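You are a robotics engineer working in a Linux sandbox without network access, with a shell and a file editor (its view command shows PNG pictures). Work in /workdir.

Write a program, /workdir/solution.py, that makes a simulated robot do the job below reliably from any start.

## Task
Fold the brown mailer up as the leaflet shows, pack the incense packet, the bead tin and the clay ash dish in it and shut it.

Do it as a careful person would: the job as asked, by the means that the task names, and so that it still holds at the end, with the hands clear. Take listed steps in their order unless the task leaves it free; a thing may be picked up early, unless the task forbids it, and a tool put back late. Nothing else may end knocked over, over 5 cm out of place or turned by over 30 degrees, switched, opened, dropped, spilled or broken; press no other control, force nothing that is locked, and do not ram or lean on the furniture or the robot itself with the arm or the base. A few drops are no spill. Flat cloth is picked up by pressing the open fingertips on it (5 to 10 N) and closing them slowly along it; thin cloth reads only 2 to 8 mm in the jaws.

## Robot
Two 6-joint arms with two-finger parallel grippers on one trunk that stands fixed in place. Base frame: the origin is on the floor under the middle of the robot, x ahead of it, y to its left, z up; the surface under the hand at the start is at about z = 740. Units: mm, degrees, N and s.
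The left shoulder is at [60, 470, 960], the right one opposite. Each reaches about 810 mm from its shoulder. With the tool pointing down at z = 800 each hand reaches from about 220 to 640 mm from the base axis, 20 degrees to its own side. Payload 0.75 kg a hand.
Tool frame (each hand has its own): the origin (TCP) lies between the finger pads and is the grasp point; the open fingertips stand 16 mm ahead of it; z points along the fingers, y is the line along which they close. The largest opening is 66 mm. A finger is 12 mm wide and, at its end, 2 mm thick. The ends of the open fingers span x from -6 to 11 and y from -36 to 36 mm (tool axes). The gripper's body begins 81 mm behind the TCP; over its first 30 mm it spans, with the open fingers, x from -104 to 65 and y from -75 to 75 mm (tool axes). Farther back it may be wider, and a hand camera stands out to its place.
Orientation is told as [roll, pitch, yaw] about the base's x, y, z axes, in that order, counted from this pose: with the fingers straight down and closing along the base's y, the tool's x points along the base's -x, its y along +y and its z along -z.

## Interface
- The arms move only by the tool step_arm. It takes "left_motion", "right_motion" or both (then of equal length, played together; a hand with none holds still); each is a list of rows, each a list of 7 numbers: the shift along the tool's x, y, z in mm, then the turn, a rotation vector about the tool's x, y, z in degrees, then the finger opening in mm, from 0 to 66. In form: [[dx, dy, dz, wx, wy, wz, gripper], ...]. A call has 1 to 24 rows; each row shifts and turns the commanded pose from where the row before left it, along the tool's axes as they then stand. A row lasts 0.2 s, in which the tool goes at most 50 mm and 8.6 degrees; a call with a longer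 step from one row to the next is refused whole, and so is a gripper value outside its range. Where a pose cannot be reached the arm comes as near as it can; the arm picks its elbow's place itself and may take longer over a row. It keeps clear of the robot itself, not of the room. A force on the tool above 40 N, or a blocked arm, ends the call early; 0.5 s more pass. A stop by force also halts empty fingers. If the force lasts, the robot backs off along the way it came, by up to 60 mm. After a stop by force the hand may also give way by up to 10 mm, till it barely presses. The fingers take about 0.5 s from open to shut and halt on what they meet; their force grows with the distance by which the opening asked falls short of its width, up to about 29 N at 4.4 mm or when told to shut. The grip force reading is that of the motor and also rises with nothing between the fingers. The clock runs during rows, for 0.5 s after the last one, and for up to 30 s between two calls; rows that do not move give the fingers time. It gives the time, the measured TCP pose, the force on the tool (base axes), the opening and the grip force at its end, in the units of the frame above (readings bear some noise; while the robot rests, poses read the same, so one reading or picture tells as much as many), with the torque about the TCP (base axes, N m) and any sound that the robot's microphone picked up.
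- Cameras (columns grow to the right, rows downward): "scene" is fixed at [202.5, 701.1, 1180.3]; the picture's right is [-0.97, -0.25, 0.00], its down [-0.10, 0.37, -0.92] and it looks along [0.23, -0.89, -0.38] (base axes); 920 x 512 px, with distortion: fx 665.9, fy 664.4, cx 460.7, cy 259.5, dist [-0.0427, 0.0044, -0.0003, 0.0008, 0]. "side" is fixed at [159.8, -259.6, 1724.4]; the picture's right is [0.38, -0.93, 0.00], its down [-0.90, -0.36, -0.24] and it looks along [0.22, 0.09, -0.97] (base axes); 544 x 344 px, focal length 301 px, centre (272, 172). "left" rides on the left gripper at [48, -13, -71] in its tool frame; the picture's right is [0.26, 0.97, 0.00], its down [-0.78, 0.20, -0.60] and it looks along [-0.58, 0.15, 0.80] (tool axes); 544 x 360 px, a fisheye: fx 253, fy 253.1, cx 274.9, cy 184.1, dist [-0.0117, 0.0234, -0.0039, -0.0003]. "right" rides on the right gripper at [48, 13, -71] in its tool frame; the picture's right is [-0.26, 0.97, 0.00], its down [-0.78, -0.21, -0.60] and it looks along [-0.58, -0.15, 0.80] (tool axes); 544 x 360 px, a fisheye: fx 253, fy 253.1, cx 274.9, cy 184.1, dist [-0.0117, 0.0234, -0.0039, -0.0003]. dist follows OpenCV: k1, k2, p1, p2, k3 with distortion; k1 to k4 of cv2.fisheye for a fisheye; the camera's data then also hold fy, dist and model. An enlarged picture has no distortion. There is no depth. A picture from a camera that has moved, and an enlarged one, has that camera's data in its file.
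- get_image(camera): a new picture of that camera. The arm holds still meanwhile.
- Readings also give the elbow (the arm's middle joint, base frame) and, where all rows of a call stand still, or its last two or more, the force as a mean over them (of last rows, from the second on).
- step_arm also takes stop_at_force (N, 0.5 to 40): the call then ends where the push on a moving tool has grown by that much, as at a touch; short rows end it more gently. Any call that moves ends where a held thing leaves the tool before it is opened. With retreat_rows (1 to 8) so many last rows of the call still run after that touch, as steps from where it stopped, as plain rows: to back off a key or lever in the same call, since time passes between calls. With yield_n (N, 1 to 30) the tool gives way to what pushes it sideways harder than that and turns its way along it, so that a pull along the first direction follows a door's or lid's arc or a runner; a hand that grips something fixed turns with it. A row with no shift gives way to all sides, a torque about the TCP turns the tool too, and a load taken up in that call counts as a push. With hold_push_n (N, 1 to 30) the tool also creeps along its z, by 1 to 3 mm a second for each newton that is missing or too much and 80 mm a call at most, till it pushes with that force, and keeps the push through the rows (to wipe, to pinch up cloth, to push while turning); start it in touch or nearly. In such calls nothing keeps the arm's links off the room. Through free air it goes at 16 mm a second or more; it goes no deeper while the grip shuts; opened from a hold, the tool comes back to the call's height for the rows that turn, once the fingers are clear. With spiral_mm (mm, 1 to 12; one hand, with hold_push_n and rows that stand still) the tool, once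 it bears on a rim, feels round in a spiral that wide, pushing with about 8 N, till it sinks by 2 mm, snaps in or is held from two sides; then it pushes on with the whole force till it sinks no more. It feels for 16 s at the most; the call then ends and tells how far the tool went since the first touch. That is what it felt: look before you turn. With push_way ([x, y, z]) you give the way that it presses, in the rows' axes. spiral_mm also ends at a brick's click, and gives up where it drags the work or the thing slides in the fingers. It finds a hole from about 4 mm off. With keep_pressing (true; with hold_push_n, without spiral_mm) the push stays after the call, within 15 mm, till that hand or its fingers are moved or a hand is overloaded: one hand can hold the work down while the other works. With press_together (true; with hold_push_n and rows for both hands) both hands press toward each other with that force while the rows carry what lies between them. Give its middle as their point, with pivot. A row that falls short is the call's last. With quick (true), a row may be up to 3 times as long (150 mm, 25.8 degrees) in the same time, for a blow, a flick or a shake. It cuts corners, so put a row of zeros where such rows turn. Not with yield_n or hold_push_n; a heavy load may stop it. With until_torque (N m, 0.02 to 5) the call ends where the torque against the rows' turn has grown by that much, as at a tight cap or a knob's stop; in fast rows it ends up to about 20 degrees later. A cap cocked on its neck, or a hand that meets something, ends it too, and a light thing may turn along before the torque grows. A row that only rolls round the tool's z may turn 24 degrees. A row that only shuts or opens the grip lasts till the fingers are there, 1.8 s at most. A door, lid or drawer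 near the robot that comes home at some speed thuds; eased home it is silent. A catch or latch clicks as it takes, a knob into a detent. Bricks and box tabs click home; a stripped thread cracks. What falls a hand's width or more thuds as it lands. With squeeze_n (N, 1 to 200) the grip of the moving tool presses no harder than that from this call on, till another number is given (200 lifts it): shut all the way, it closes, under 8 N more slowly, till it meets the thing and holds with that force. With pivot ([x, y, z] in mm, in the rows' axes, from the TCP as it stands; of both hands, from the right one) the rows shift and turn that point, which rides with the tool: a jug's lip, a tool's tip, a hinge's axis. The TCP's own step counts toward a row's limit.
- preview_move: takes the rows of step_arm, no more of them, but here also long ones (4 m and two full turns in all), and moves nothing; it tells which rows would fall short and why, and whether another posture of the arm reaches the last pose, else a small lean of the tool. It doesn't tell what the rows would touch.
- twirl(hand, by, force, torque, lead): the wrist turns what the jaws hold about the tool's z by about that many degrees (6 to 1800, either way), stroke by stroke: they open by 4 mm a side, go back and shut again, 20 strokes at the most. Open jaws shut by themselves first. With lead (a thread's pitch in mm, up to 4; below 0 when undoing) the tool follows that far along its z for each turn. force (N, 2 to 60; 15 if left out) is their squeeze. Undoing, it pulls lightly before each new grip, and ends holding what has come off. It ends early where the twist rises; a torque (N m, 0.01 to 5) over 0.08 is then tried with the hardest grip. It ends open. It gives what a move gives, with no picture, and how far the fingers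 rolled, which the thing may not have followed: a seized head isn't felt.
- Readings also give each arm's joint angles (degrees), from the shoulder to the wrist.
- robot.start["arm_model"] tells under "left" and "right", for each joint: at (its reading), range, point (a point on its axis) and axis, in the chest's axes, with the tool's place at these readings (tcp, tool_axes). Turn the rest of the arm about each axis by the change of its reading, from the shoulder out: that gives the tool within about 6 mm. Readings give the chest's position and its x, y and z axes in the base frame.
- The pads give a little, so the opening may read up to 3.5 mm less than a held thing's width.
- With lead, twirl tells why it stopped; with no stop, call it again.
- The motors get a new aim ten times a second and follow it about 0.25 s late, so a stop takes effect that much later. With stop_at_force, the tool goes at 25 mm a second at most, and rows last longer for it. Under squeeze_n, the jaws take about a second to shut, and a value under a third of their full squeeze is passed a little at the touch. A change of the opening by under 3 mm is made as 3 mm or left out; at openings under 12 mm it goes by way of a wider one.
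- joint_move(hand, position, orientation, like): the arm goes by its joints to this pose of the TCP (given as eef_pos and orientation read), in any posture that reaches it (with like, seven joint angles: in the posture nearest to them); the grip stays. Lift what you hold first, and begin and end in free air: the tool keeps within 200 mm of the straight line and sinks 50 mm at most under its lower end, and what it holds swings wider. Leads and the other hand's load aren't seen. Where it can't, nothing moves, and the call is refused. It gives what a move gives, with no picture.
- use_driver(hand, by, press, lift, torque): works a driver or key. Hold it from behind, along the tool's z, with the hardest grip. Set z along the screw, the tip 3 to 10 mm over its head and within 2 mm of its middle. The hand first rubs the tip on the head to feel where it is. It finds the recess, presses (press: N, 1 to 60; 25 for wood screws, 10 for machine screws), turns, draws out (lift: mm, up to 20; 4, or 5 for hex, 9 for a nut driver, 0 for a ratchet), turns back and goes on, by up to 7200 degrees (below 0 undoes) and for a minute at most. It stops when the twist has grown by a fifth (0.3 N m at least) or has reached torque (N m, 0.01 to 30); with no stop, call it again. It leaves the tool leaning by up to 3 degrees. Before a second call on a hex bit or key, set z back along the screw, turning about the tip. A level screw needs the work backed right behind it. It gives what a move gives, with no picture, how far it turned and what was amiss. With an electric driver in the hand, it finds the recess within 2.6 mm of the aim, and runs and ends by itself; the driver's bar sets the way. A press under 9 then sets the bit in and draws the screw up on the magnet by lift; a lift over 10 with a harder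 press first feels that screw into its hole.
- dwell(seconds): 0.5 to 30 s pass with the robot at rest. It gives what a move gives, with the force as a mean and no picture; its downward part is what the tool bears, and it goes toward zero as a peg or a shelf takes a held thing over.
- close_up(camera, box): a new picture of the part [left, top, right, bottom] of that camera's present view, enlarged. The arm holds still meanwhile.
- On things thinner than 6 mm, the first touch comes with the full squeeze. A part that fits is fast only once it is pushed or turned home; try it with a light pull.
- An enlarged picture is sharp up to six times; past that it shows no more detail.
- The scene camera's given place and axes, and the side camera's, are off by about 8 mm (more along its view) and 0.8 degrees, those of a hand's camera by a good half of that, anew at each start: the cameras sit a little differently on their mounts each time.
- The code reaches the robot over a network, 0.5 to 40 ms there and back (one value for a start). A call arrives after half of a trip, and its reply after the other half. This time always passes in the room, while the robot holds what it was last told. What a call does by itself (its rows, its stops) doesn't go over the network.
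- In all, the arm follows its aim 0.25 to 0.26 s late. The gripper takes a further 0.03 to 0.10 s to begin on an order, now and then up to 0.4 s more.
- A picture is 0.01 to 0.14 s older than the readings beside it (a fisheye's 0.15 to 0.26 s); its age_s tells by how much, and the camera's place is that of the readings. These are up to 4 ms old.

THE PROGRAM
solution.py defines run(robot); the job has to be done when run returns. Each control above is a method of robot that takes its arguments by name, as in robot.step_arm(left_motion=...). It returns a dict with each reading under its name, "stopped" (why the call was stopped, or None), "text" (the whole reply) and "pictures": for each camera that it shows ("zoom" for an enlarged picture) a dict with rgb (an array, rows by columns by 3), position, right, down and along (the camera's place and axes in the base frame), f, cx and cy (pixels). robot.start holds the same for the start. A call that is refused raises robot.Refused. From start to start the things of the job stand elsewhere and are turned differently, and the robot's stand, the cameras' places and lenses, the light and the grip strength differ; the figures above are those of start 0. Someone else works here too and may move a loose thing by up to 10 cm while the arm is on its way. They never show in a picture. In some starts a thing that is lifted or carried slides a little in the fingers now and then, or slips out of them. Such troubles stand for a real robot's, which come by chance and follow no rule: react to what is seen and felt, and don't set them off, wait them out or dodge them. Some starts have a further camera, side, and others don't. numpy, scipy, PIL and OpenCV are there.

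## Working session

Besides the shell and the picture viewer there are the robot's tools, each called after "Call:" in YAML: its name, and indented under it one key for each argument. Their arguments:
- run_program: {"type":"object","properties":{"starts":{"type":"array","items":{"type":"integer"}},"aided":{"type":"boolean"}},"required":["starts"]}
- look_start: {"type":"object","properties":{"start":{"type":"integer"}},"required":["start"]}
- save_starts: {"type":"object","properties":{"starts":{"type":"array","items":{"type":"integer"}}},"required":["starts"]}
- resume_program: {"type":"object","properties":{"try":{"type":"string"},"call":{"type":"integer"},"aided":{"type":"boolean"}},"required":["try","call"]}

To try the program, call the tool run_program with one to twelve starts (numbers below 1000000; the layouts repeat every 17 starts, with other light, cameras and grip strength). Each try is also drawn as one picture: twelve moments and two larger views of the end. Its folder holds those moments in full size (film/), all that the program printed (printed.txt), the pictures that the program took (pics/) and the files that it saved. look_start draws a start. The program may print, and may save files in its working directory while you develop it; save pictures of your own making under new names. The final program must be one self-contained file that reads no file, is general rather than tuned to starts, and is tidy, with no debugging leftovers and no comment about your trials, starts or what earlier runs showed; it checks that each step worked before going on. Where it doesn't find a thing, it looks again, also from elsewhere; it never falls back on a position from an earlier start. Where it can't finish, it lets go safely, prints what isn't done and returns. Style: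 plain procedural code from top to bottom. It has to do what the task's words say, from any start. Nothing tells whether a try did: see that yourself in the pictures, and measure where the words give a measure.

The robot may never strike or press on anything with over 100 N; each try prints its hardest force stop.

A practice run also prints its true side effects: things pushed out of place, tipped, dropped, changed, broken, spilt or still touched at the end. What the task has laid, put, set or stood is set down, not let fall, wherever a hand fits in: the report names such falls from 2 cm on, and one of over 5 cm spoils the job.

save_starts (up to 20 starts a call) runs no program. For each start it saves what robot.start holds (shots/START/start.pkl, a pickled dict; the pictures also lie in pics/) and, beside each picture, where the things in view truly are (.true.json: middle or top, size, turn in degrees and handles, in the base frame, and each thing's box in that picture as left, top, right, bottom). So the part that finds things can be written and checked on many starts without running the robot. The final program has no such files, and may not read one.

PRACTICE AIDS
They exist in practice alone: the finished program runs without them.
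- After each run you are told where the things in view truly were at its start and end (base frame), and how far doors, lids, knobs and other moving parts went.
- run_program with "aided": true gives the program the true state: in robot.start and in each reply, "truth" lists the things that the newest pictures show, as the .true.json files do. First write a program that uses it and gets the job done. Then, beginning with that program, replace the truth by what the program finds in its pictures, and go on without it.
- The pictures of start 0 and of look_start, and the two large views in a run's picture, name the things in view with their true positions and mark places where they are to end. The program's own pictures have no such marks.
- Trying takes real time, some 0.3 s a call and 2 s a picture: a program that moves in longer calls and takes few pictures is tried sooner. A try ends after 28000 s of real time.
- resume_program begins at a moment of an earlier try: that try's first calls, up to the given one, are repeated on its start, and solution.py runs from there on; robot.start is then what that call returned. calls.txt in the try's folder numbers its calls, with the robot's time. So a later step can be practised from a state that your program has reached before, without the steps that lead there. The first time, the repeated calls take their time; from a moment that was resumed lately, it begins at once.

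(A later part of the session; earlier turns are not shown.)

Call:
run_program:
  starts: [3000,3001,3002,3003,3004,3005,3006,3007,3008,3009,3010,3011]

```text
start 3000: the program ran to its end; ended at 1141 s after 614 calls; force stops 0; side effects: none; picture: runs/088_start3000/film.png
truly, at the start (base frame, mm): brown mailer middle [361.0, -25.0, 741.0], turned -110.0 degrees; incense packet middle [405.0, -299.0, 749.0], turned -31.0 degrees; brown mailer inside top [365.0, -26.0, 743.0], turned -110.0 degrees; bead tin middle [547.0, 171.0, 749.0], turned -144.0 degrees; clay ash dish middle [541.0, -300.0, 748.0], turned -173.0 degrees; brown mailer right back ear middle [400.0, -161.0, 741.0], turned to 0.0 degrees (shut 90.0, open 0.0); brown mailer right lid wing middle [483.0, -182.0, 741.0], turned to 0.0 degrees (shut 90.0, open 0.0); brown mailer right inner wall middle [294.0, -207.0, 741.0], turned to 0.0 degrees (shut 90.0, open 0.0); brown mailer right wall top middle [305.0, -175.0, 741.0], turned to 0.0 degrees (shut 90.0, open 0.0); brown mailer right outer wall middle [318.0, -142.0, 741.0], turned to -0.0 degrees (shut 90.0, open 0.0); clay bough middle [475.0, -455.0, 784.0], turned 0.0 degrees; clay trunk middle [420.0, -513.0, 810.0], turned -90.0 degrees; brown mailer left front ear middle [321.0, 111.0, 741.0], turned to -0.0 degrees (shut 90.0, open 0.0); brown mailer back wall middle [441.0, -55.0, 741.0], turned to -0.0 degrees (shut 90.0, open 0.0); brown mailer lid middle [520.0, -84.0, 741.0], turned to -0.0 degrees (shut 90.0, open 0.0); brown mailer front wall middle [281.0, 5.0, 741.0], turned to 0.0 degrees (shut 90.0, open 0.0)
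truly, at the end (base frame, mm): brown mailer middle [375.0, 36.0, 741.0], turned -93.0 degrees; incense packet middle [382.0, 84.0, 752.0], turned -10.0 degrees; brown mailer inside top [379.0, 36.0, 743.0], turned -93.0 degrees; bead tin middle [400.0, -14.0, 752.0], turned 146.0 degrees; brown mailer left wall top middle [379.0, 126.0, 805.0], turned to 81.0 degrees (shut 90.0, open 0.0); brown mailer left front ear middle [348.0, 127.0, 772.0], turned to 89.5 degrees (shut 90.0, open 0.0); brown mailer left outer wall middle [379.0, 129.0, 773.0], turned to 89.6 degrees (shut 90.0, open 0.0); brown mailer left inner wall middle [379.0, 122.0, 775.0], turned to 98.2 degrees (shut 90.0, open 0.0); brown mailer left lid wing middle [380.0, 117.0, 779.0], turned to 91.6 degrees (shut 90.0, open 0.0); brown mailer left back ear middle [408.0, 124.0, 771.0], turned to 89.5 degrees (shut 90.0, open 0.0); clay trunk middle [420.0, -513.0, 810.0], turned -90.0 degrees; clay bough middle [475.0, -455.0, 784.0], turned 0.0 degrees; brown mailer right wall top middle [371.0, -54.0, 805.0], turned to 82.5 degrees (shut 90.0, open 0.0); brown mailer lid middle [375.0, 36.0, 802.0], turned to 91.3 degrees (shut 90.0, open 0.0); brown mailer right front ear middle [340.0, -53.0, 772.0], turned to 89.5 degrees (shut 90.0, open 0.0); brown mailer right outer wall middle [371.0, -58.0, 773.0], turned to 89.6 degrees (shut 90.0, open 0.0)
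truly, parts that move: brown mailer right back ear turns from 90 (shut) to 0 (open) degrees: 0 at the start, -32.8 to 148.2 on the way, 89.5 at the end; brown mailer right lid wing turns from 90 (shut) to 0 (open) degrees: 0 at the start, 0 to 154.7 on the way, 91.9 at the end; brown mailer right inner wall turns from 90 (shut) to 0 (open) degrees: 0 at the start, 0 to 101.6 on the way, 96.8 at the end; brown mailer right wall top turns from 90 (shut) to 0 (open) degrees: 0 at the start, -1.1 to 98.7 on the way, 82.5 at the end; brown mailer right outer wall turns from 90 (shut) to 0 (open) degrees: -0 at the start, -0.2 to 90.4 on the way, 89.6 at the end; brown mailer left front ear turns from 90 (shut) to 0 (open) degrees: -0 at the start, -36.9 to 145.4 on the way, 89.5 at the end; brown mailer back wall turns from 90 (shut) to 0 (open) degrees: -0 at the start, -0.1 to 92.5 on the way, 91.2 at the end; brown mailer lid turns from 90 (shut) to 0 (open) degrees: -0 at the start, -1.9 to 91.3 on the way, 91.3 at the end
The mailer is folded, packed and shut.

start 3001: the program ran to its end; ended at 1139 s after 597 calls; force stops 0; side effects: none; picture: runs/088_start3001/film.png
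truly, at the start (base frame, mm): brown mailer middle [321.0, -183.0, 741.0], turned -74.0 degrees; incense packet middle [480.0, -411.0, 749.0], turned -39.0 degrees; brown mailer inside top [325.0, -182.0, 743.0], turned -74.0 degrees; bead tin middle [422.0, 132.0, 749.0], turned 165.0 degrees; clay ash dish middle [571.0, -312.0, 748.0], turned -9.0 degrees; brown mailer left wall top middle [276.0, -30.0, 741.0], turned to 0.0 degrees (shut 90.0, open 0.0); brown mailer left inner wall middle [266.0, 3.0, 741.0], turned to 0.0 degrees (shut 90.0, open 0.0); brown mailer left outer wall middle [285.0, -63.0, 741.0], turned to -0.0 degrees (shut 90.0, open 0.0); brown mailer left back ear middle [369.0, -50.0, 741.0], turned to 0.0 degrees (shut 90.0, open 0.0); brown mailer left front ear middle [208.0, -98.0, 741.0], turned to -0.0 degrees (shut 90.0, open 0.0); brown mailer right inner wall middle [376.0, -369.0, 741.0], turned to 0.0 degrees (shut 90.0, open 0.0); clay bough middle [425.0, -555.0, 784.0], turned 0.0 degrees; clay trunk middle [370.0, -613.0, 810.0], turned -90.0 degrees; brown mailer right wall top middle [366.0, -336.0, 741.0], turned to 0.0 degrees (shut 90.0, open 0.0); brown mailer left lid wing middle [454.0, -34.0, 741.0], turned to 0.0 degrees (shut 90.0, open 0.0); brown mailer back wall middle [403.0, -159.0, 741.0], turned to -0.0 degrees (shut 90.0, open 0.0)
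truly, at the end (base frame, mm): brown mailer middle [381.0, 33.0, 741.0], turned -91.0 degrees; incense packet middle [388.0, 81.0, 752.0], turned -9.0 degrees; clay ash dish middle [366.0, 23.0, 751.0], turned 34.0 degrees; brown mailer left wall top middle [382.0, 123.0, 805.0], turned to 84.4 degrees (shut 90.0, open 0.0); brown mailer left front ear middle [351.0, 124.0, 772.0], turned to 89.5 degrees (shut 90.0, open 0.0); brown mailer left outer wall middle [382.0, 126.0, 773.0], turned to 89.6 degrees (shut 90.0, open 0.0); brown mailer left lid wing middle [383.0, 115.0, 779.0], turned to 90.8 degrees (shut 90.0, open 0.0); brown mailer left inner wall middle [382.0, 119.0, 774.0], turned to 94.9 degrees (shut 90.0, open 0.0); brown mailer left back ear middle [411.0, 123.0, 771.0], turned to 89.5 degrees (shut 90.0, open 0.0); folded teal t-shirt middle [385.0, 500.0, 771.0], turned -89.0 degrees; brown mailer right wall top middle [379.0, -57.0, 805.0], turned to 85.4 degrees (shut 90.0, open 0.0); folded teal t-shirt middle [390.0, 507.0, 750.0], turned -91.0 degrees; brown mailer right front ear middle [349.0, -57.0, 772.0], turned to 89.5 degrees (shut 90.0, open 0.0); brown mailer right outer wall middle [379.0, -61.0, 773.0], turned to 89.6 degrees (shut 90.0, open 0.0); brown mailer lid middle [381.0, 33.0, 802.0], turned to 91.3 degrees (shut 90.0, open 0.0); brown mailer right inner wall middle [379.0, -53.0, 774.0], turned to 93.9 degrees (shut 90.0, open 0.0)
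truly, parts that move: brown mailer left wall top turns from 90 (shut) to 0 (open) degrees: 0 at the start, -0.6 to 99 on the way, 84.4 at the end; brown mailer left inner wall turns from 90 (shut) to 0 (open) degrees: 0 at the start, 0 to 101.7 on the way, 94.9 at the end; brown mailer left outer wall turns from 90 (shut) to 0 (open) degrees: -0 at the start, -0.5 to 90.4 on the way, 89.6 at the end; brown mailer left back ear turns from 90 (shut) to 0 (open) degrees: 0 at the start, -30.9 to 147.8 on the way, 89.5 at the end; brown mailer left front ear turns from 90 (shut) to 0 (open) degrees: -0 at the start, -39.4 to 146.5 on the way, 89.5 at the end; brown mailer right inner wall turns from 90 (shut) to 0 (open) degrees: 0 at the start, 0 to 101.9 on the way, 93.9 at the end; brown mailer right wall top turns from 90 (shut) to 0 (open) degrees: 0 at the start, -0.9 to 99 on the way, 85.4 at the end; brown mailer left lid wing turns from 90 (shut) to 0 (open) degrees: 0 at the start, -0.8 to 153.1 on the way, 90.8 at the end
The mailer is folded, packed and shut.

start 3002: the program ran to its end; ended at 1223 s after 644 calls; force stops 0; side effects: none; picture: runs/088_start3002/film.png
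truly, at the start (base frame, mm): brown mailer middle [380.0, -95.0, 741.0], turned -115.0 degrees; incense packet middle [451.0, -367.0, 749.0], turned 167.0 degrees; brown mailer inside top [383.0, -96.0, 743.0], turned -115.0 degrees; bead tin middle [572.0, 183.0, 749.0], turned -153.0 degrees; clay ash dish middle [429.0, -290.0, 748.0], turned -7.0 degrees; brown mailer right wall top middle [313.0, -240.0, 741.0], turned to 0.0 degrees (shut 90.0, open 0.0); brown mailer right outer wall middle [327.0, -208.0, 741.0], turned to -0.0 degrees (shut 90.0, open 0.0); brown mailer right inner wall middle [299.0, -271.0, 741.0], turned to 0.0 degrees (shut 90.0, open 0.0); brown mailer right back ear middle [409.0, -233.0, 741.0], turned to 0.0 degrees (shut 90.0, open 0.0); brown mailer right front ear middle [256.0, -163.0, 741.0], turned to -0.0 degrees (shut 90.0, open 0.0); brown mailer left front ear middle [351.0, 44.0, 741.0], turned to -0.0 degrees (shut 90.0, open 0.0); brown mailer front wall middle [302.0, -59.0, 741.0], turned to 0.0 degrees (shut 90.0, open 0.0); brown mailer right lid wing middle [490.0, -261.0, 741.0], turned to 0.0 degrees (shut 90.0, open 0.0); brown mailer back wall middle [457.0, -130.0, 741.0], turned to -0.0 degrees (shut 90.0, open 0.0); brown mailer left outer wall middle [432.0, 19.0, 741.0], turned to -0.0 degrees (shut 90.0, open 0.0); brown mailer left wall top middle [446.0, 51.0, 741.0], turned to 0.0 degrees (shut 90.0, open 0.0)
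truly, at the end (base frame, mm): brown mailer middle [374.0, 35.0, 741.0], turned -94.0 degrees; incense packet middle [385.0, 81.0, 752.0], turned 168.0 degrees; brown mailer inside top [378.0, 35.0, 743.0], turned -94.0 degrees; bead tin middle [395.0, -14.0, 752.0], turned 146.0 degrees; clay ash dish middle [360.0, 25.0, 751.0], turned 79.0 degrees; brown mailer left wall top middle [380.0, 125.0, 805.0], turned to 85.0 degrees (shut 90.0, open 0.0); brown mailer left front ear middle [350.0, 127.0, 772.0], turned to 89.5 degrees (shut 90.0, open 0.0); brown mailer left outer wall middle [380.0, 128.0, 773.0], turned to 89.6 degrees (shut 90.0, open 0.0); brown mailer left lid wing middle [381.0, 116.0, 779.0], turned to 91.1 degrees (shut 90.0, open 0.0); brown mailer left inner wall middle [380.0, 121.0, 774.0], turned to 94.3 degrees (shut 90.0, open 0.0); brown mailer left back ear middle [410.0, 123.0, 771.0], turned to 89.5 degrees (shut 90.0, open 0.0); clay trunk middle [420.0, -513.0, 810.0], turned -90.0 degrees; brown mailer right wall top middle [367.0, -55.0, 805.0], turned to 80.5 degrees (shut 90.0, open 0.0); clay bough middle [475.0, -455.0, 784.0], turned 0.0 degrees; brown mailer lid middle [374.0, 35.0, 802.0], turned to 91.3 degrees (shut 90.0, open 0.0); brown mailer right front ear middle [337.0, -53.0, 772.0], turned to 89.5 degrees (shut 90.0, open 0.0)
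truly, parts that move: brown mailer right wall top turns from 90 (shut) to 0 (open) degrees: 0 at the start, -1 to 98.1 on the way, 80.5 at the end; brown mailer right outer wall turns from 90 (shut) to 0 (open) degrees: -0 at the start, -0.2 to 90.4 on the way, 89.6 at the end; brown mailer right inner wall turns from 90 (shut) to 0 (open) degrees: 0 at the start, 0 to 109.6 on the way, 98.8 at the end; brown mailer right back ear turns from 90 (shut) to 0 (open) degrees: 0 at the start, -30.1 to 148 on the way, 89.5 at the end; brown mailer right front ear turns from 90 (shut) to 0 (open) degrees: -0 at the start, -33.7 to 142.5 on the way, 89.5 at the end; brown mailer left front ear turns from 90 (shut) to 0 (open) degrees: -0 at the start, -33.7 to 144.8 on the way, 89.5 at the end; brown mailer front wall turns from 90 (shut) to 0 (open) degrees: 0 at the start, 0 to 150.1 on the way, 89.2 at the end; brown mailer right lid wing turns from 90 (shut) to 0 (open) degrees: 0 at the start, 0 to 160.9 on the way, 95.5 at the end
The mailer is folded, packed and shut.

start 3003: the program ran to its end; ended at 1213 s after 643 calls; force stops 0; side effects: none; picture: runs/088_start3003/film.png
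truly, at the start (base frame, mm): brown mailer middle [357.0, -81.0, 741.0], turned -72.0 degrees; incense packet middle [496.0, -391.0, 749.0], turned -144.0 degrees; brown mailer inside top [361.0, -80.0, 743.0], turned -72.0 degrees; bead tin middle [442.0, 259.0, 749.0], turned 75.0 degrees; clay ash dish middle [268.0, -304.0, 748.0], turned 34.0 degrees; brown mailer left outer wall middle [319.0, 38.0, 741.0], turned to -0.0 degrees (shut 90.0, open 0.0); brown mailer left back ear middle [403.0, 53.0, 741.0], turned to 0.0 degrees (shut 90.0, open 0.0); brown mailer left wall top middle [309.0, 71.0, 741.0], turned to 0.0 degrees (shut 90.0, open 0.0); brown mailer left inner wall middle [299.0, 104.0, 741.0], turned to 0.0 degrees (shut 90.0, open 0.0); brown mailer left front ear middle [243.0, 2.0, 741.0], turned to -0.0 degrees (shut 90.0, open 0.0); brown mailer back wall middle [439.0, -55.0, 741.0], turned to -0.0 degrees (shut 90.0, open 0.0); brown mailer left lid wing middle [487.0, 71.0, 741.0], turned to 0.0 degrees (shut 90.0, open 0.0); brown mailer front wall middle [276.0, -107.0, 741.0], turned to 0.0 degrees (shut 90.0, open 0.0); brown mailer lid middle [519.0, -30.0, 741.0], turned to -0.0 degrees (shut 90.0, open 0.0); brown mailer right back ear middle [472.0, -164.0, 741.0], turned to 0.0 degrees (shut 90.0, open 0.0); brown mailer right front ear middle [312.0, -215.0, 741.0], turned to -0.0 degrees (shut 90.0, open 0.0)
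truly, at the end (base frame, mm): brown mailer middle [384.0, 36.0, 741.0], turned -94.0 degrees; incense packet middle [391.0, 83.0, 752.0], turned -7.0 degrees; brown mailer inside top [388.0, 36.0, 743.0], turned -94.0 degrees; clay ash dish middle [369.0, 24.0, 751.0], turned 121.0 degrees; brown mailer left wall top middle [390.0, 126.0, 805.0], turned to 81.0 degrees (shut 90.0, open 0.0); brown mailer left front ear middle [359.0, 128.0, 772.0], turned to 89.5 degrees (shut 90.0, open 0.0); brown mailer left outer wall middle [390.0, 129.0, 773.0], turned to 89.6 degrees (shut 90.0, open 0.0); brown mailer left inner wall middle [390.0, 122.0, 775.0], turned to 98.3 degrees (shut 90.0, open 0.0); brown mailer left lid wing middle [391.0, 117.0, 779.0], turned to 91.4 degrees (shut 90.0, open 0.0); brown mailer left back ear middle [419.0, 124.0, 771.0], turned to 89.5 degrees (shut 90.0, open 0.0); brown mailer right wall top middle [379.0, -54.0, 805.0], turned to 84.8 degrees (shut 90.0, open 0.0); clay bough middle [425.0, -505.0, 784.0], turned 0.0 degrees; brown mailer right front ear middle [348.0, -52.0, 772.0], turned to 89.5 degrees (shut 90.0, open 0.0); brown mailer right outer wall middle [378.0, -58.0, 773.0], turned to 89.6 degrees (shut 90.0, open 0.0); clay trunk middle [370.0, -563.0, 810.0], turned -90.0 degrees; brown mailer lid middle [385.0, 36.0, 802.0], turned to 91.3 degrees (shut 90.0, open 0.0)
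truly, parts that move: brown mailer left outer wall turns from 90 (shut) to 0 (open) degrees: -0 at the start, -0.2 to 90.4 on the way, 89.6 at the end; brown mailer left back ear turns from 90 (shut) to 0 (open) degrees: 0 at the start, -30.6 to 148.4 on the way, 89.5 at the end; brown mailer left wall top turns from 90 (shut) to 0 (open) degrees: 0 at the start, -0.7 to 98.9 on the way, 81 at the end; brown mailer left inner wall turns from 90 (shut) to 0 (open) degrees: 0 at the start, 0 to 110 on the way, 98.3 at the end; brown mailer left front ear turns from 90 (shut) to 0 (open) degrees: -0 at the start, -40.6 to 148.3 on the way, 89.5 at the end; brown mailer back wall turns from 90 (shut) to 0 (open) degrees: -0 at the start, -0.1 to 97.9 on the way, 91.2 at the end; brown mailer left lid wing turns from 90 (shut) to 0 (open) degrees: 0 at the start, 0 to 154.1 on the way, 91.4 at the end; brown mailer front wall turns from 90 (shut) to 0 (open) degrees: 0 at the start, 0 to 151.9 on the way, 89.2 at the end
The incense packet has slipped out of the fingers.
Not yet done: pack the incense packet
The mailer is folded, packed and shut.

start 3004: the program ran to its end; ended at 1196 s after 632 calls; force stops 0; side effects: none; picture: runs/088_start3004/film.png
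truly, at the start (base frame, mm): brown mailer middle [357.0, -145.0, 741.0], turned -97.0 degrees; incense packet middle [308.0, -463.0, 749.0], turned -121.0 degrees; brown mailer inside top [361.0, -146.0, 743.0], turned -97.0 degrees; bead tin middle [405.0, 168.0, 749.0], turned 162.0 degrees; clay ash dish middle [497.0, -410.0, 748.0], turned 48.0 degrees; clay trunk middle [420.0, -613.0, 810.0], turned -90.0 degrees; brown mailer left front ear middle [287.0, -22.0, 741.0], turned to -0.0 degrees (shut 90.0, open 0.0); brown mailer right inner wall middle [334.0, -338.0, 741.0], turned to 0.0 degrees (shut 90.0, open 0.0); clay bough middle [475.0, -555.0, 784.0], turned 0.0 degrees; brown mailer left wall top middle [376.0, 13.0, 741.0], turned to 0.0 degrees (shut 90.0, open 0.0); brown mailer left outer wall middle [372.0, -21.0, 741.0], turned to -0.0 degrees (shut 90.0, open 0.0); brown mailer left inner wall middle [381.0, 47.0, 741.0], turned to 0.0 degrees (shut 90.0, open 0.0); brown mailer right wall top middle [338.0, -304.0, 741.0], turned to 0.0 degrees (shut 90.0, open 0.0); brown mailer front wall middle [273.0, -135.0, 741.0], turned to 0.0 degrees (shut 90.0, open 0.0); brown mailer right outer wall middle [342.0, -269.0, 741.0], turned to -0.0 degrees (shut 90.0, open 0.0); clay wreath middle [517.0, -613.0, 809.0], turned 0.0 degrees
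truly, at the end (base frame, mm): brown mailer middle [378.0, 36.0, 741.0], turned -93.0 degrees; incense packet middle [390.0, 83.0, 752.0], turned -12.0 degrees; brown mailer inside top [382.0, 35.0, 743.0], turned -93.0 degrees; clay ash dish middle [367.0, 27.0, 751.0], turned 165.0 degrees; brown mailer left wall top middle [383.0, 126.0, 805.0], turned to 84.0 degrees (shut 90.0, open 0.0); brown mailer left front ear middle [352.0, 127.0, 772.0], turned to 89.5 degrees (shut 90.0, open 0.0); brown mailer left outer wall middle [383.0, 129.0, 773.0], turned to 89.6 degrees (shut 90.0, open 0.0); brown mailer left lid wing middle [384.0, 117.0, 779.0], turned to 91.8 degrees (shut 90.0, open 0.0); brown mailer left inner wall middle [383.0, 122.0, 774.0], turned to 95.3 degrees (shut 90.0, open 0.0); brown mailer left back ear middle [412.0, 124.0, 771.0], turned to 89.5 degrees (shut 90.0, open 0.0); brown mailer right wall top middle [374.0, -55.0, 805.0], turned to 84.0 degrees (shut 90.0, open 0.0); folded teal t-shirt middle [435.0, 500.0, 771.0], turned -89.0 degrees; brown mailer lid middle [379.0, 36.0, 802.0], turned to 91.3 degrees (shut 90.0, open 0.0); brown mailer right front ear middle [343.0, -53.0, 772.0], turned to 89.5 degrees (shut 90.0, open 0.0); brown mailer right outer wall middle [374.0, -58.0, 773.0], turned to 89.6 degrees (shut 90.0, open 0.0); brown mailer right inner wall middle [374.0, -51.0, 774.0], turned to 95.4 degrees (shut 90.0, open 0.0)
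truly, parts that move: brown mailer left front ear turns from 90 (shut) to 0 (open) degrees: -0 at the start, -33.5 to 148.6 on the way, 89.5 at the end; brown mailer right inner wall turns from 90 (shut) to 0 (open) degrees: 0 at the start, 0 to 102.4 on the way, 95.4 at the end; brown mailer left wall top turns from 90 (shut) to 0 (open) degrees: 0 at the start, -0.8 to 98.7 on the way, 84 at the end; brown mailer left outer wall turns from 90 (shut) to 0 (open) degrees: -0 at the start, -0.2 to 90.4 on the way, 89.6 at the end; brown mailer left inner wall turns from 90 (shut) to 0 (open) degrees: 0 at the start, 0 to 101.8 on the way, 95.3 at the end; brown mailer right wall top turns from 90 (shut) to 0 (open) degrees: 0 at the start, -0.7 to 98.1 on the way, 84 at the end; brown mailer front wall turns from 90 (shut) to 0 (open) degrees: 0 at the start, 0 to 150 on the way, 89.2 at the end; brown mailer right outer wall turns from 90 (shut) to 0 (open) degrees: -0 at the start, -0.2 to 90.4 on the way, 89.6 at the end
The mailer is folded, packed and shut.

start 3005: the program ran to its end; ended at 1407 s after 772 calls; force stops 2, the hardest at 43 N; side effects: none; picture: runs/088_start3005/film.png
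truly, at the start (base frame, mm): brown mailer middle [334.0, 12.0, 741.0], turned -72.0 degrees; incense packet middle [500.0, -375.0, 749.0], turned -170.0 degrees; brown mailer inside top [338.0, 13.0, 743.0], turned -72.0 degrees; bead tin middle [446.0, 296.0, 749.0], turned -21.0 degrees; clay ash dish middle [586.0, -210.0, 748.0], turned 59.0 degrees; brown mailer right front ear middle [290.0, -123.0, 741.0], turned to -0.0 degrees (shut 90.0, open 0.0); brown mailer left outer wall middle [295.0, 130.0, 741.0], turned to -0.0 degrees (shut 90.0, open 0.0); brown mailer left back ear middle [378.0, 146.0, 741.0], turned to 0.0 degrees (shut 90.0, open 0.0); brown mailer right wall top middle [384.0, -140.0, 741.0], turned to 0.0 degrees (shut 90.0, open 0.0); brown mailer right outer wall middle [373.0, -107.0, 741.0], turned to -0.0 degrees (shut 90.0, open 0.0); brown mailer back wall middle [415.0, 39.0, 741.0], turned to -0.0 degrees (shut 90.0, open 0.0); brown mailer right inner wall middle [395.0, -173.0, 741.0], turned to 0.0 degrees (shut 90.0, open 0.0); brown mailer left wall top middle [284.0, 164.0, 741.0], turned to 0.0 degrees (shut 90.0, open 0.0); brown mailer left front ear middle [219.0, 93.0, 741.0], turned to -0.0 degrees (shut 90.0, open 0.0); brown mailer left inner wall middle [273.0, 196.0, 741.0], turned to 0.0 degrees (shut 90.0, open 0.0); brown mailer front wall middle [253.0, -15.0, 741.0], turned to 0.0 degrees (shut 90.0, open 0.0)
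truly, at the end (base frame, mm): brown mailer middle [300.0, 17.0, 742.0], turned -81.0 degrees; incense packet middle [274.0, 76.0, 752.0], turned 9.0 degrees; brown mailer inside top [304.0, 18.0, 743.0], turned -81.0 degrees; bead tin middle [319.0, 35.0, 752.0], turned -104.0 degrees; clay ash dish middle [271.0, 26.0, 752.0], turned 111.0 degrees; brown mailer left lid wing middle [317.0, 103.0, 857.0], turned to 89.8 degrees (shut 90.0, open 0.0); brown mailer left wall top middle [287.0, 106.0, 805.0], turned to 80.9 degrees (shut 90.0, open 0.0); brown mailer right lid wing middle [342.0, -59.0, 857.0], turned to 90.7 degrees (shut 90.0, open 0.0); brown mailer left outer wall middle [286.0, 110.0, 773.0], turned to 89.6 degrees (shut 90.0, open 0.0); brown mailer tuck flap middle [324.0, 21.0, 912.0], turned to 84.1 degrees (shut 90.0, open 0.0); brown mailer left back ear middle [316.0, 111.0, 771.0], turned to 89.5 degrees (shut 90.0, open 0.0); clay bough middle [425.0, -455.0, 784.0], turned 0.0 degrees; brown mailer left inner wall middle [287.0, 103.0, 775.0], turned to 98.3 degrees (shut 90.0, open 0.0); clay trunk middle [370.0, -513.0, 810.0], turned -90.0 degrees; brown mailer right wall top middle [314.0, -72.0, 804.0], turned to 95.0 degrees (shut 90.0, open 0.0); brown mailer left front ear middle [257.0, 102.0, 772.0], turned to 89.5 degrees (shut 90.0, open 0.0)
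truly, parts that move: brown mailer right front ear turns from 90 (shut) to 0 (open) degrees: -0 at the start, -28.6 to 149.4 on the way, 89.5 at the end; brown mailer left outer wall turns from 90 (shut) to 0 (open) degrees: -0 at the start, -0.7 to 90.4 on the way, 89.6 at the end; brown mailer left back ear turns from 90 (shut) to 0 (open) degrees: 0 at the start, -30.1 to 145.5 on the way, 89.5 at the end; brown mailer right wall top turns from 90 (shut) to 0 (open) degrees: 0 at the start, -0.8 to 99.2 on the way, 95 at the end; brown mailer right outer wall turns from 90 (shut) to 0 (open) degrees: -0 at the start, -0.1 to 90.4 on the way, 89.6 at the end; brown mailer back wall turns from 90 (shut) to 0 (open) degrees: -0 at the start, -0.1 to 92.5 on the way, 90.4 at the end; brown mailer right inner wall turns from 90 (shut) to 0 (open) degrees: 0 at the start, 0 to 101.1 on the way, 84.4 at the end; brown mailer left wall top turns from 90 (shut) to 0 (open) degrees: 0 at the start, -0.9 to 99 on the way, 80.9 at the end
The bead tin has slipped out of the fingers.
Not yet done: bring the back wall off the table (a move was stopped: stopped in row 5 (right hand): the force on the tool passed its limit at 40 N (the readings are from after the stop); the commanded pose is now the measured one)
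Not yet done: shut the lid (a move was stopped: stopped in row 1 (left hand): the arm was blocked; the commanded pose is now the measured one)
Not yet done: shut the lid (a move was stopped: stopped in row 1 (left hand): the arm was blocked (hand on something outside); the commanded pose is now the measured one)
Not yet done: shut the lid (a move was stopped: stopped in row 1 (left hand): the arm was blocked; the commanded pose is now the measured one)
Not yet done: shut the lid (a move was stopped: stopped in row 1 (left hand): the force on the tool passed its limit at 43 N (the readings are from after the stop); the commanded pose is now the measured one)
Stopped: could not shut the lid. Not done: shut it.

start 3006: the program ran to its end; ended at 1205 s after 641 calls; force stops 0; side effects: none; picture: runs/088_start3006/film.png
truly, at the start (base frame, mm): brown mailer middle [366.0, 60.0, 741.0], turned -110.0 degrees; incense packet middle [389.0, -275.0, 749.0], turned 97.0 degrees; brown mailer inside top [370.0, 58.0, 743.0], turned -110.0 degrees; bead tin middle [435.0, 345.0, 749.0], turned -60.0 degrees; clay ash dish middle [466.0, -223.0, 748.0], turned -9.0 degrees; brown mailer left outer wall middle [408.0, 177.0, 741.0], turned to -0.0 degrees (shut 90.0, open 0.0); brown mailer left wall top middle [420.0, 210.0, 741.0], turned to 0.0 degrees (shut 90.0, open 0.0); brown mailer left front ear middle [325.0, 195.0, 741.0], turned to -0.0 degrees (shut 90.0, open 0.0); brown mailer left back ear middle [484.0, 138.0, 741.0], turned to 0.0 degrees (shut 90.0, open 0.0); brown mailer left inner wall middle [432.0, 242.0, 741.0], turned to 0.0 degrees (shut 90.0, open 0.0); brown mailer front wall middle [286.0, 89.0, 741.0], turned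 to 0.0 degrees (shut 90.0, open 0.0); brown mailer back wall middle [446.0, 31.0, 741.0], turned to -0.0 degrees (shut 90.0, open 0.0); brown mailer right inner wall middle [300.0, -123.0, 741.0], turned to 0.0 degrees (shut 90.0, open 0.0); brown mailer right wall top middle [311.0, -91.0, 741.0], turned to 0.0 degrees (shut 90.0, open 0.0); brown mailer right outer wall middle [323.0, -58.0, 741.0], turned to -0.0 degrees (shut 90.0, open 0.0); brown mailer left lid wing middle [561.0, 101.0, 741.0], turned to 0.0 degrees (shut 90.0, open 0.0)
truly, at the end (base frame, mm): brown mailer middle [378.0, 32.0, 741.0], turned -94.0 degrees; incense packet middle [384.0, 78.0, 752.0], turned 168.0 degrees; brown mailer inside top [382.0, 31.0, 743.0], turned -94.0 degrees; clay ash dish middle [362.0, 18.0, 751.0], turned 74.0 degrees; clay trunk middle [370.0, -413.0, 810.0], turned -90.0 degrees; clay bough middle [425.0, -355.0, 784.0], turned 0.0 degrees; brown mailer left wall top middle [383.0, 122.0, 805.0], turned to 80.7 degrees (shut 90.0, open 0.0); clay wreath middle [467.0, -413.0, 809.0], turned 0.0 degrees; pegged painting block middle [425.0, -385.0, 756.0], turned -90.0 degrees; brown mailer left front ear middle [353.0, 124.0, 772.0], turned to 89.5 degrees (shut 90.0, open 0.0); brown mailer left outer wall middle [384.0, 125.0, 773.0], turned to 89.6 degrees (shut 90.0, open 0.0); brown mailer left inner wall middle [383.0, 118.0, 775.0], turned to 98.6 degrees (shut 90.0, open 0.0); brown mailer left lid wing middle [384.0, 113.0, 779.0], turned to 91.8 degrees (shut 90.0, open 0.0); brown mailer left back ear middle [413.0, 120.0, 771.0], turned to 89.5 degrees (shut 90.0, open 0.0); brown mailer right wall top middle [372.0, -58.0, 805.0], turned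 to 80.8 degrees (shut 90.0, open 0.0); brown mailer right front ear middle [341.0, -56.0, 772.0], turned to 89.5 degrees (shut 90.0, open 0.0)
truly, parts that move: brown mailer left outer wall turns from 90 (shut) to 0 (open) degrees: -0 at the start, -0.3 to 90.4 on the way, 89.6 at the end; brown mailer left wall top turns from 90 (shut) to 0 (open) degrees: 0 at the start, -0.8 to 99 on the way, 80.7 at the end; brown mailer left front ear turns from 90 (shut) to 0 (open) degrees: -0 at the start, -36 to 146 on the way, 89.5 at the end; brown mailer left back ear turns from 90 (shut) to 0 (open) degrees: 0 at the start, -31.6 to 149 on the way, 89.5 at the end; brown mailer left inner wall turns from 90 (shut) to 0 (open) degrees: 0 at the start, 0 to 110 on the way, 98.6 at the end; brown mailer front wall turns from 90 (shut) to 0 (open) degrees: 0 at the start, 0 to 150.7 on the way, 89.2 at the end; brown mailer back wall turns from 90 (shut) to 0 (open) degrees: -0 at the start, -0 to 92.5 on the way, 91.2 at the end; brown mailer right inner wall turns from 90 (shut) to 0 (open) degrees: 0 at the start, 0 to 109.6 on the way, 98.4 at the end
The mailer is folded, packed and shut.

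start 3007: the program ran to its end; ended at 1190 s after 638 calls; force stops 0; side effects: none; picture: runs/088_start3007/film.png
truly, at the start (base frame, mm): brown mailer middle [342.0, -92.0, 741.0], turned -92.0 degrees; incense packet middle [436.0, -360.0, 749.0], turned 11.0 degrees; brown mailer inside top [346.0, -92.0, 743.0], turned -92.0 degrees; bead tin middle [267.0, 169.0, 749.0], turned -30.0 degrees; clay ash dish middle [425.0, -445.0, 748.0], turned 13.0 degrees; brown mailer left front ear middle [263.0, 25.0, 741.0], turned to -0.0 degrees (shut 90.0, open 0.0); brown mailer front wall middle [257.0, -89.0, 741.0], turned to 0.0 degrees (shut 90.0, open 0.0); brown mailer left outer wall middle [348.0, 33.0, 741.0], turned to -0.0 degrees (shut 90.0, open 0.0); brown mailer left wall top middle [349.0, 67.0, 741.0], turned to 0.0 degrees (shut 90.0, open 0.0); brown mailer left inner wall middle [351.0, 102.0, 741.0], turned to 0.0 degrees (shut 90.0, open 0.0); brown mailer left back ear middle [431.0, 18.0, 741.0], turned to 0.0 degrees (shut 90.0, open 0.0); brown mailer back wall middle [428.0, -96.0, 741.0], turned to -0.0 degrees (shut 90.0, open 0.0); brown mailer right front ear middle [253.0, -202.0, 741.0], turned to -0.0 degrees (shut 90.0, open 0.0); brown mailer right outer wall middle [337.0, -217.0, 741.0], turned to -0.0 degrees (shut 90.0, open 0.0); brown mailer left lid wing middle [516.0, 5.0, 741.0], turned to 0.0 degrees (shut 90.0, open 0.0); brown mailer right back ear middle [421.0, -210.0, 741.0], turned to 0.0 degrees (shut 90.0, open 0.0)
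truly, at the end (base frame, mm): brown mailer middle [377.0, 27.0, 741.0], turned -92.0 degrees; incense packet middle [383.0, 73.0, 752.0], turned 171.0 degrees; bead tin middle [399.0, -24.0, 752.0], turned -117.0 degrees; clay ash dish middle [362.0, 12.0, 751.0], turned 131.0 degrees; brown mailer left wall top middle [381.0, 117.0, 805.0], turned to 83.5 degrees (shut 90.0, open 0.0); brown mailer left front ear middle [350.0, 118.0, 772.0], turned to 89.5 degrees (shut 90.0, open 0.0); brown mailer left outer wall middle [381.0, 121.0, 773.0], turned to 89.6 degrees (shut 90.0, open 0.0); brown mailer left lid wing middle [382.0, 109.0, 779.0], turned to 91.2 degrees (shut 90.0, open 0.0); brown mailer left inner wall middle [381.0, 113.0, 774.0], turned to 95.8 degrees (shut 90.0, open 0.0); brown mailer left back ear middle [410.0, 116.0, 771.0], turned to 89.5 degrees (shut 90.0, open 0.0); folded teal t-shirt middle [385.0, 500.0, 771.0], turned -89.0 degrees; brown mailer right wall top middle [373.0, -63.0, 805.0], turned to 81.4 degrees (shut 90.0, open 0.0); folded teal t-shirt middle [390.0, 507.0, 750.0], turned -91.0 degrees; brown mailer right front ear middle [343.0, -62.0, 772.0], turned to 89.5 degrees (shut 90.0, open 0.0); brown mailer right outer wall middle [373.0, -66.0, 773.0], turned to 89.6 degrees (shut 90.0, open 0.0); brown mailer right inner wall middle [373.0, -59.0, 775.0], turned to 97.9 degrees (shut 90.0, open 0.0)
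truly, parts that move: brown mailer left front ear turns from 90 (shut) to 0 (open) degrees: -0 at the start, -27.8 to 150.3 on the way, 89.5 at the end; brown mailer front wall turns from 90 (shut) to 0 (open) degrees: 0 at the start, 0 to 148.5 on the way, 89.2 at the end; brown mailer left outer wall turns from 90 (shut) to 0 (open) degrees: -0 at the start, -0.2 to 90.4 on the way, 89.6 at the end; brown mailer left wall top turns from 90 (shut) to 0 (open) degrees: 0 at the start, -0.7 to 98.8 on the way, 83.5 at the end; brown mailer left inner wall turns from 90 (shut) to 0 (open) degrees: 0 at the start, 0 to 101.4 on the way, 95.8 at the end; brown mailer left back ear turns from 90 (shut) to 0 (open) degrees: 0 at the start, -32.8 to 145.7 on the way, 89.5 at the end; brown mailer back wall turns from 90 (shut) to 0 (open) degrees: -0 at the start, -0.1 to 92.5 on the way, 91.2 at the end; brown mailer right front ear turns from 90 (shut) to 0 (open) degrees: -0 at the start, -27.8 to 149.7 on the way, 89.5 at the end
The mailer is folded, packed and shut.

start 3008: the program ran to its end; ended at 1272 s after 686 calls; force stops 0; side effects: none; picture: runs/088_start3008/film.png
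truly, at the start (base frame, mm): brown mailer middle [379.0, -41.0, 741.0], turned -128.0 degrees; incense packet middle [375.0, -304.0, 749.0], turned 80.0 degrees; brown mailer inside top [383.0, -43.0, 743.0], turned -128.0 degrees; bead tin middle [403.0, 263.0, 749.0], turned -176.0 degrees; clay ash dish middle [266.0, -305.0, 748.0], turned 52.0 degrees; brown mailer right back ear middle [376.0, -182.0, 741.0], turned to 0.0 degrees (shut 90.0, open 0.0); brown mailer right wall top middle [282.0, -167.0, 741.0], turned to 0.0 degrees (shut 90.0, open 0.0); brown mailer right lid wing middle [449.0, -228.0, 741.0], turned to 0.0 degrees (shut 90.0, open 0.0); brown mailer right outer wall middle [303.0, -140.0, 741.0], turned to -0.0 degrees (shut 90.0, open 0.0); brown mailer right inner wall middle [261.0, -194.0, 741.0], turned to 0.0 degrees (shut 90.0, open 0.0); brown mailer left front ear middle [382.0, 101.0, 741.0], turned to -0.0 degrees (shut 90.0, open 0.0); brown mailer front wall middle [312.0, 11.0, 741.0], turned to 0.0 degrees (shut 90.0, open 0.0); brown mailer back wall middle [447.0, -93.0, 741.0], turned to -0.0 degrees (shut 90.0, open 0.0); brown mailer left outer wall middle [456.0, 58.0, 741.0], turned to -0.0 degrees (shut 90.0, open 0.0); brown mailer lid middle [514.0, -144.0, 741.0], turned to -0.0 degrees (shut 90.0, open 0.0); brown mailer left wall top middle [477.0, 86.0, 741.0], turned to 0.0 degrees (shut 90.0, open 0.0)
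truly, at the end (base frame, mm): brown mailer middle [379.0, 28.0, 741.0], turned -93.0 degrees; brown mailer inside top [383.0, 27.0, 743.0], turned -93.0 degrees; clay ash dish middle [367.0, 20.0, 751.0], turned 140.0 degrees; brown mailer left wall top middle [383.0, 118.0, 805.0], turned to 80.7 degrees (shut 90.0, open 0.0); brown mailer left front ear middle [353.0, 119.0, 772.0], turned to 89.5 degrees (shut 90.0, open 0.0); brown mailer left outer wall middle [383.0, 121.0, 773.0], turned to 89.6 degrees (shut 90.0, open 0.0); brown mailer left inner wall middle [383.0, 114.0, 775.0], turned to 98.6 degrees (shut 90.0, open 0.0); brown mailer left lid wing middle [384.0, 109.0, 779.0], turned to 91.3 degrees (shut 90.0, open 0.0); brown mailer left back ear middle [413.0, 116.0, 771.0], turned to 89.5 degrees (shut 90.0, open 0.0); brown mailer right wall top middle [375.0, -62.0, 805.0], turned to 81.6 degrees (shut 90.0, open 0.0); clay bough middle [425.0, -505.0, 784.0], turned 0.0 degrees; brown mailer right front ear middle [344.0, -61.0, 772.0], turned to 89.5 degrees (shut 90.0, open 0.0); brown mailer right outer wall middle [375.0, -66.0, 773.0], turned to 89.6 degrees (shut 90.0, open 0.0); clay trunk middle [370.0, -563.0, 810.0], turned -90.0 degrees; brown mailer right inner wall middle [375.0, -59.0, 775.0], turned to 97.6 degrees (shut 90.0, open 0.0); brown mailer right lid wing middle [376.0, -54.0, 779.0], turned to 90.3 degrees (shut 90.0, open 0.0)
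truly, parts that move: brown mailer right back ear turns from 90 (shut) to 0 (open) degrees: 0 at the start, -30.7 to 146.8 on the way, 89.5 at the end; brown mailer right wall top turns from 90 (shut) to 0 (open) degrees: 0 at the start, -0.7 to 99 on the way, 81.6 at the end; brown mailer right lid wing turns from 90 (shut) to 0 (open) degrees: 0 at the start, 0 to 152.2 on the way, 90.3 at the end; brown mailer right outer wall turns from 90 (shut) to 0 (open) degrees: -0 at the start, -0.1 to 90.4 on the way, 89.6 at the end; brown mailer right inner wall turns from 90 (shut) to 0 (open) degrees: 0 at the start, 0 to 108.5 on the way, 97.6 at the end; brown mailer left front ear turns from 90 (shut) to 0 (open) degrees: -0 at the start, -39.3 to 145 on the way, 89.5 at the end; brown mailer front wall turns from 90 (shut) to 0 (open) degrees: 0 at the start, 0 to 151.6 on the way, 89.3 at the end; brown mailer back wall turns from 90 (shut) to 0 (open) degrees: -0 at the start, -0.1 to 92.5 on the way, 91.1 at the end
The mailer is folded, packed and shut.

start 3009: the program ran to its end; ended at 1251 s after 669 calls; force stops 0; side effects: none; picture: runs/088_start3009/film.png
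truly, at the start (base frame, mm): brown mailer middle [348.0, -112.0, 741.0], turned -73.0 degrees; incense packet middle [291.0, -353.0, 749.0], turned -23.0 degrees; brown mailer inside top [352.0, -111.0, 743.0], turned -73.0 degrees; bead tin middle [506.0, 200.0, 749.0], turned -76.0 degrees; clay ash dish middle [519.0, -359.0, 748.0], turned -7.0 degrees; brown mailer left wall top middle [300.0, 41.0, 741.0], turned to 0.0 degrees (shut 90.0, open 0.0); brown mailer left back ear middle [394.0, 22.0, 741.0], turned to 0.0 degrees (shut 90.0, open 0.0); brown mailer left outer wall middle [310.0, 7.0, 741.0], turned to -0.0 degrees (shut 90.0, open 0.0); brown mailer left inner wall middle [290.0, 73.0, 741.0], turned to 0.0 degrees (shut 90.0, open 0.0); brown mailer left lid wing middle [478.0, 39.0, 741.0], turned to 0.0 degrees (shut 90.0, open 0.0); brown mailer left front ear middle [234.0, -28.0, 741.0], turned to -0.0 degrees (shut 90.0, open 0.0); brown mailer right inner wall middle [406.0, -297.0, 741.0], turned to 0.0 degrees (shut 90.0, open 0.0); brown mailer right wall top middle [395.0, -264.0, 741.0], turned to 0.0 degrees (shut 90.0, open 0.0); brown mailer back wall middle [430.0, -86.0, 741.0], turned to -0.0 degrees (shut 90.0, open 0.0); brown mailer right outer wall middle [385.0, -231.0, 741.0], turned to -0.0 degrees (shut 90.0, open 0.0); brown mailer right front ear middle [301.0, -246.0, 741.0], turned to -0.0 degrees (shut 90.0, open 0.0)
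truly, at the end (base frame, mm): brown mailer middle [376.0, 40.0, 741.0], turned -92.0 degrees; incense packet middle [386.0, 88.0, 752.0], turned 169.0 degrees; brown mailer inside top [380.0, 40.0, 743.0], turned -92.0 degrees; bead tin middle [399.0, -8.0, 752.0], turned 76.0 degrees; brown mailer left wall top middle [379.0, 130.0, 805.0], turned to 84.9 degrees (shut 90.0, open 0.0); brown mailer left front ear middle [349.0, 131.0, 772.0], turned to 89.5 degrees (shut 90.0, open 0.0); brown mailer left outer wall middle [380.0, 134.0, 773.0], turned to 89.6 degrees (shut 90.0, open 0.0); brown mailer left inner wall middle [379.0, 126.0, 774.0], turned to 94.4 degrees (shut 90.0, open 0.0); brown mailer left lid wing middle [380.0, 121.0, 779.0], turned to 93.0 degrees (shut 90.0, open 0.0); brown mailer left back ear middle [409.0, 129.0, 771.0], turned to 89.5 degrees (shut 90.0, open 0.0); brown mailer right wall top middle [372.0, -50.0, 805.0], turned to 80.3 degrees (shut 90.0, open 0.0); clay bough middle [425.0, -505.0, 784.0], turned 0.0 degrees; brown mailer lid middle [376.0, 40.0, 802.0], turned to 91.3 degrees (shut 90.0, open 0.0); brown mailer right front ear middle [342.0, -49.0, 772.0], turned to 89.5 degrees (shut 90.0, open 0.0); brown mailer right outer wall middle [372.0, -53.0, 773.0], turned to 89.6 degrees (shut 90.0, open 0.0); clay trunk middle [370.0, -563.0, 810.0], turned -90.0 degrees
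truly, parts that move: brown mailer left wall top turns from 90 (shut) to 0 (open) degrees: 0 at the start, -0.6 to 98.9 on the way, 84.9 at the end; brown mailer left back ear turns from 90 (shut) to 0 (open) degrees: 0 at the start, -31.2 to 146.8 on the way, 89.5 at the end; brown mailer left outer wall turns from 90 (shut) to 0 (open) degrees: -0 at the start, -0.2 to 90.4 on the way, 89.6 at the end; brown mailer left inner wall turns from 90 (shut) to 0 (open) degrees: 0 at the start, 0 to 99.6 on the way, 94.4 at the end; brown mailer left lid wing turns from 90 (shut) to 0 (open) degrees: 0 at the start, 0 to 156.9 on the way, 93 at the end; brown mailer left front ear turns from 90 (shut) to 0 (open) degrees: -0 at the start, -35.4 to 147.8 on the way, 89.5 at the end; brown mailer right inner wall turns from 90 (shut) to 0 (open) degrees: 0 at the start, 0 to 110 on the way, 99 at the end; brown mailer right wall top turns from 90 (shut) to 0 (open) degrees: 0 at the start, -2 to 98.1 on the way, 80.3 at the end
The mailer is folded, packed and shut.

start 3010: the program ran to its end; ended at 1132 s after 587 calls; force stops 0; side effects: none; picture: runs/088_start3010/film.png
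truly, at the start (base frame, mm): brown mailer middle [376.0, -113.0, 741.0], turned -66.0 degrees; incense packet middle [413.0, -413.0, 749.0], turned -134.0 degrees; brown mailer inside top [380.0, -111.0, 743.0], turned -66.0 degrees; bead tin middle [515.0, 221.0, 749.0], turned 30.0 degrees; clay ash dish middle [558.0, -275.0, 748.0], turned -139.0 degrees; brown mailer left wall top middle [310.0, 33.0, 741.0], turned to 0.0 degrees (shut 90.0, open 0.0); brown mailer left outer wall middle [325.0, 1.0, 741.0], turned to -0.0 degrees (shut 90.0, open 0.0); brown mailer left back ear middle [406.0, 25.0, 741.0], turned to 0.0 degrees (shut 90.0, open 0.0); brown mailer left inner wall middle [296.0, 64.0, 741.0], turned to 0.0 degrees (shut 90.0, open 0.0); brown mailer left front ear middle [253.0, -44.0, 741.0], turned to -0.0 degrees (shut 90.0, open 0.0); brown mailer left lid wing middle [487.0, 53.0, 741.0], turned to 0.0 degrees (shut 90.0, open 0.0); brown mailer right front ear middle [346.0, -251.0, 741.0], turned to -0.0 degrees (shut 90.0, open 0.0); brown mailer back wall middle [454.0, -78.0, 741.0], turned to -0.0 degrees (shut 90.0, open 0.0); brown mailer right outer wall middle [428.0, -227.0, 741.0], turned to -0.0 degrees (shut 90.0, open 0.0); brown mailer front wall middle [298.0, -148.0, 741.0], turned to 0.0 degrees (shut 90.0, open 0.0); brown mailer right wall top middle [442.0, -259.0, 741.0], turned to 0.0 degrees (shut 90.0, open 0.0)
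truly, at the end (base frame, mm): brown mailer middle [369.0, 32.0, 741.0], turned -93.0 degrees; incense packet middle [375.0, 80.0, 752.0], turned -11.0 degrees; brown mailer inside top [373.0, 32.0, 743.0], turned -93.0 degrees; bead tin middle [392.0, -16.0, 752.0], turned -70.0 degrees; clay ash dish middle [355.0, 21.0, 751.0], turned -96.0 degrees; brown mailer left wall top middle [373.0, 122.0, 805.0], turned to 85.2 degrees (shut 90.0, open 0.0); brown mailer left front ear middle [343.0, 124.0, 772.0], turned to 89.5 degrees (shut 90.0, open 0.0); brown mailer left outer wall middle [373.0, 126.0, 773.0], turned to 89.6 degrees (shut 90.0, open 0.0); brown mailer left lid wing middle [374.0, 114.0, 779.0], turned to 91.2 degrees (shut 90.0, open 0.0); brown mailer left inner wall middle [373.0, 119.0, 774.0], turned to 94.1 degrees (shut 90.0, open 0.0); brown mailer left back ear middle [403.0, 121.0, 771.0], turned to 89.5 degrees (shut 90.0, open 0.0); brown mailer right wall top middle [365.0, -58.0, 805.0], turned to 84.0 degrees (shut 90.0, open 0.0); brown mailer right outer wall middle [365.0, -61.0, 773.0], turned to 89.6 degrees (shut 90.0, open 0.0); brown mailer lid middle [369.0, 32.0, 802.0], turned to 91.3 degrees (shut 90.0, open 0.0); brown mailer right inner wall middle [365.0, -54.0, 774.0], turned to 95.3 degrees (shut 90.0, open 0.0); brown mailer right lid wing middle [366.0, -48.0, 779.0], turned to 93.2 degrees (shut 90.0, open 0.0)
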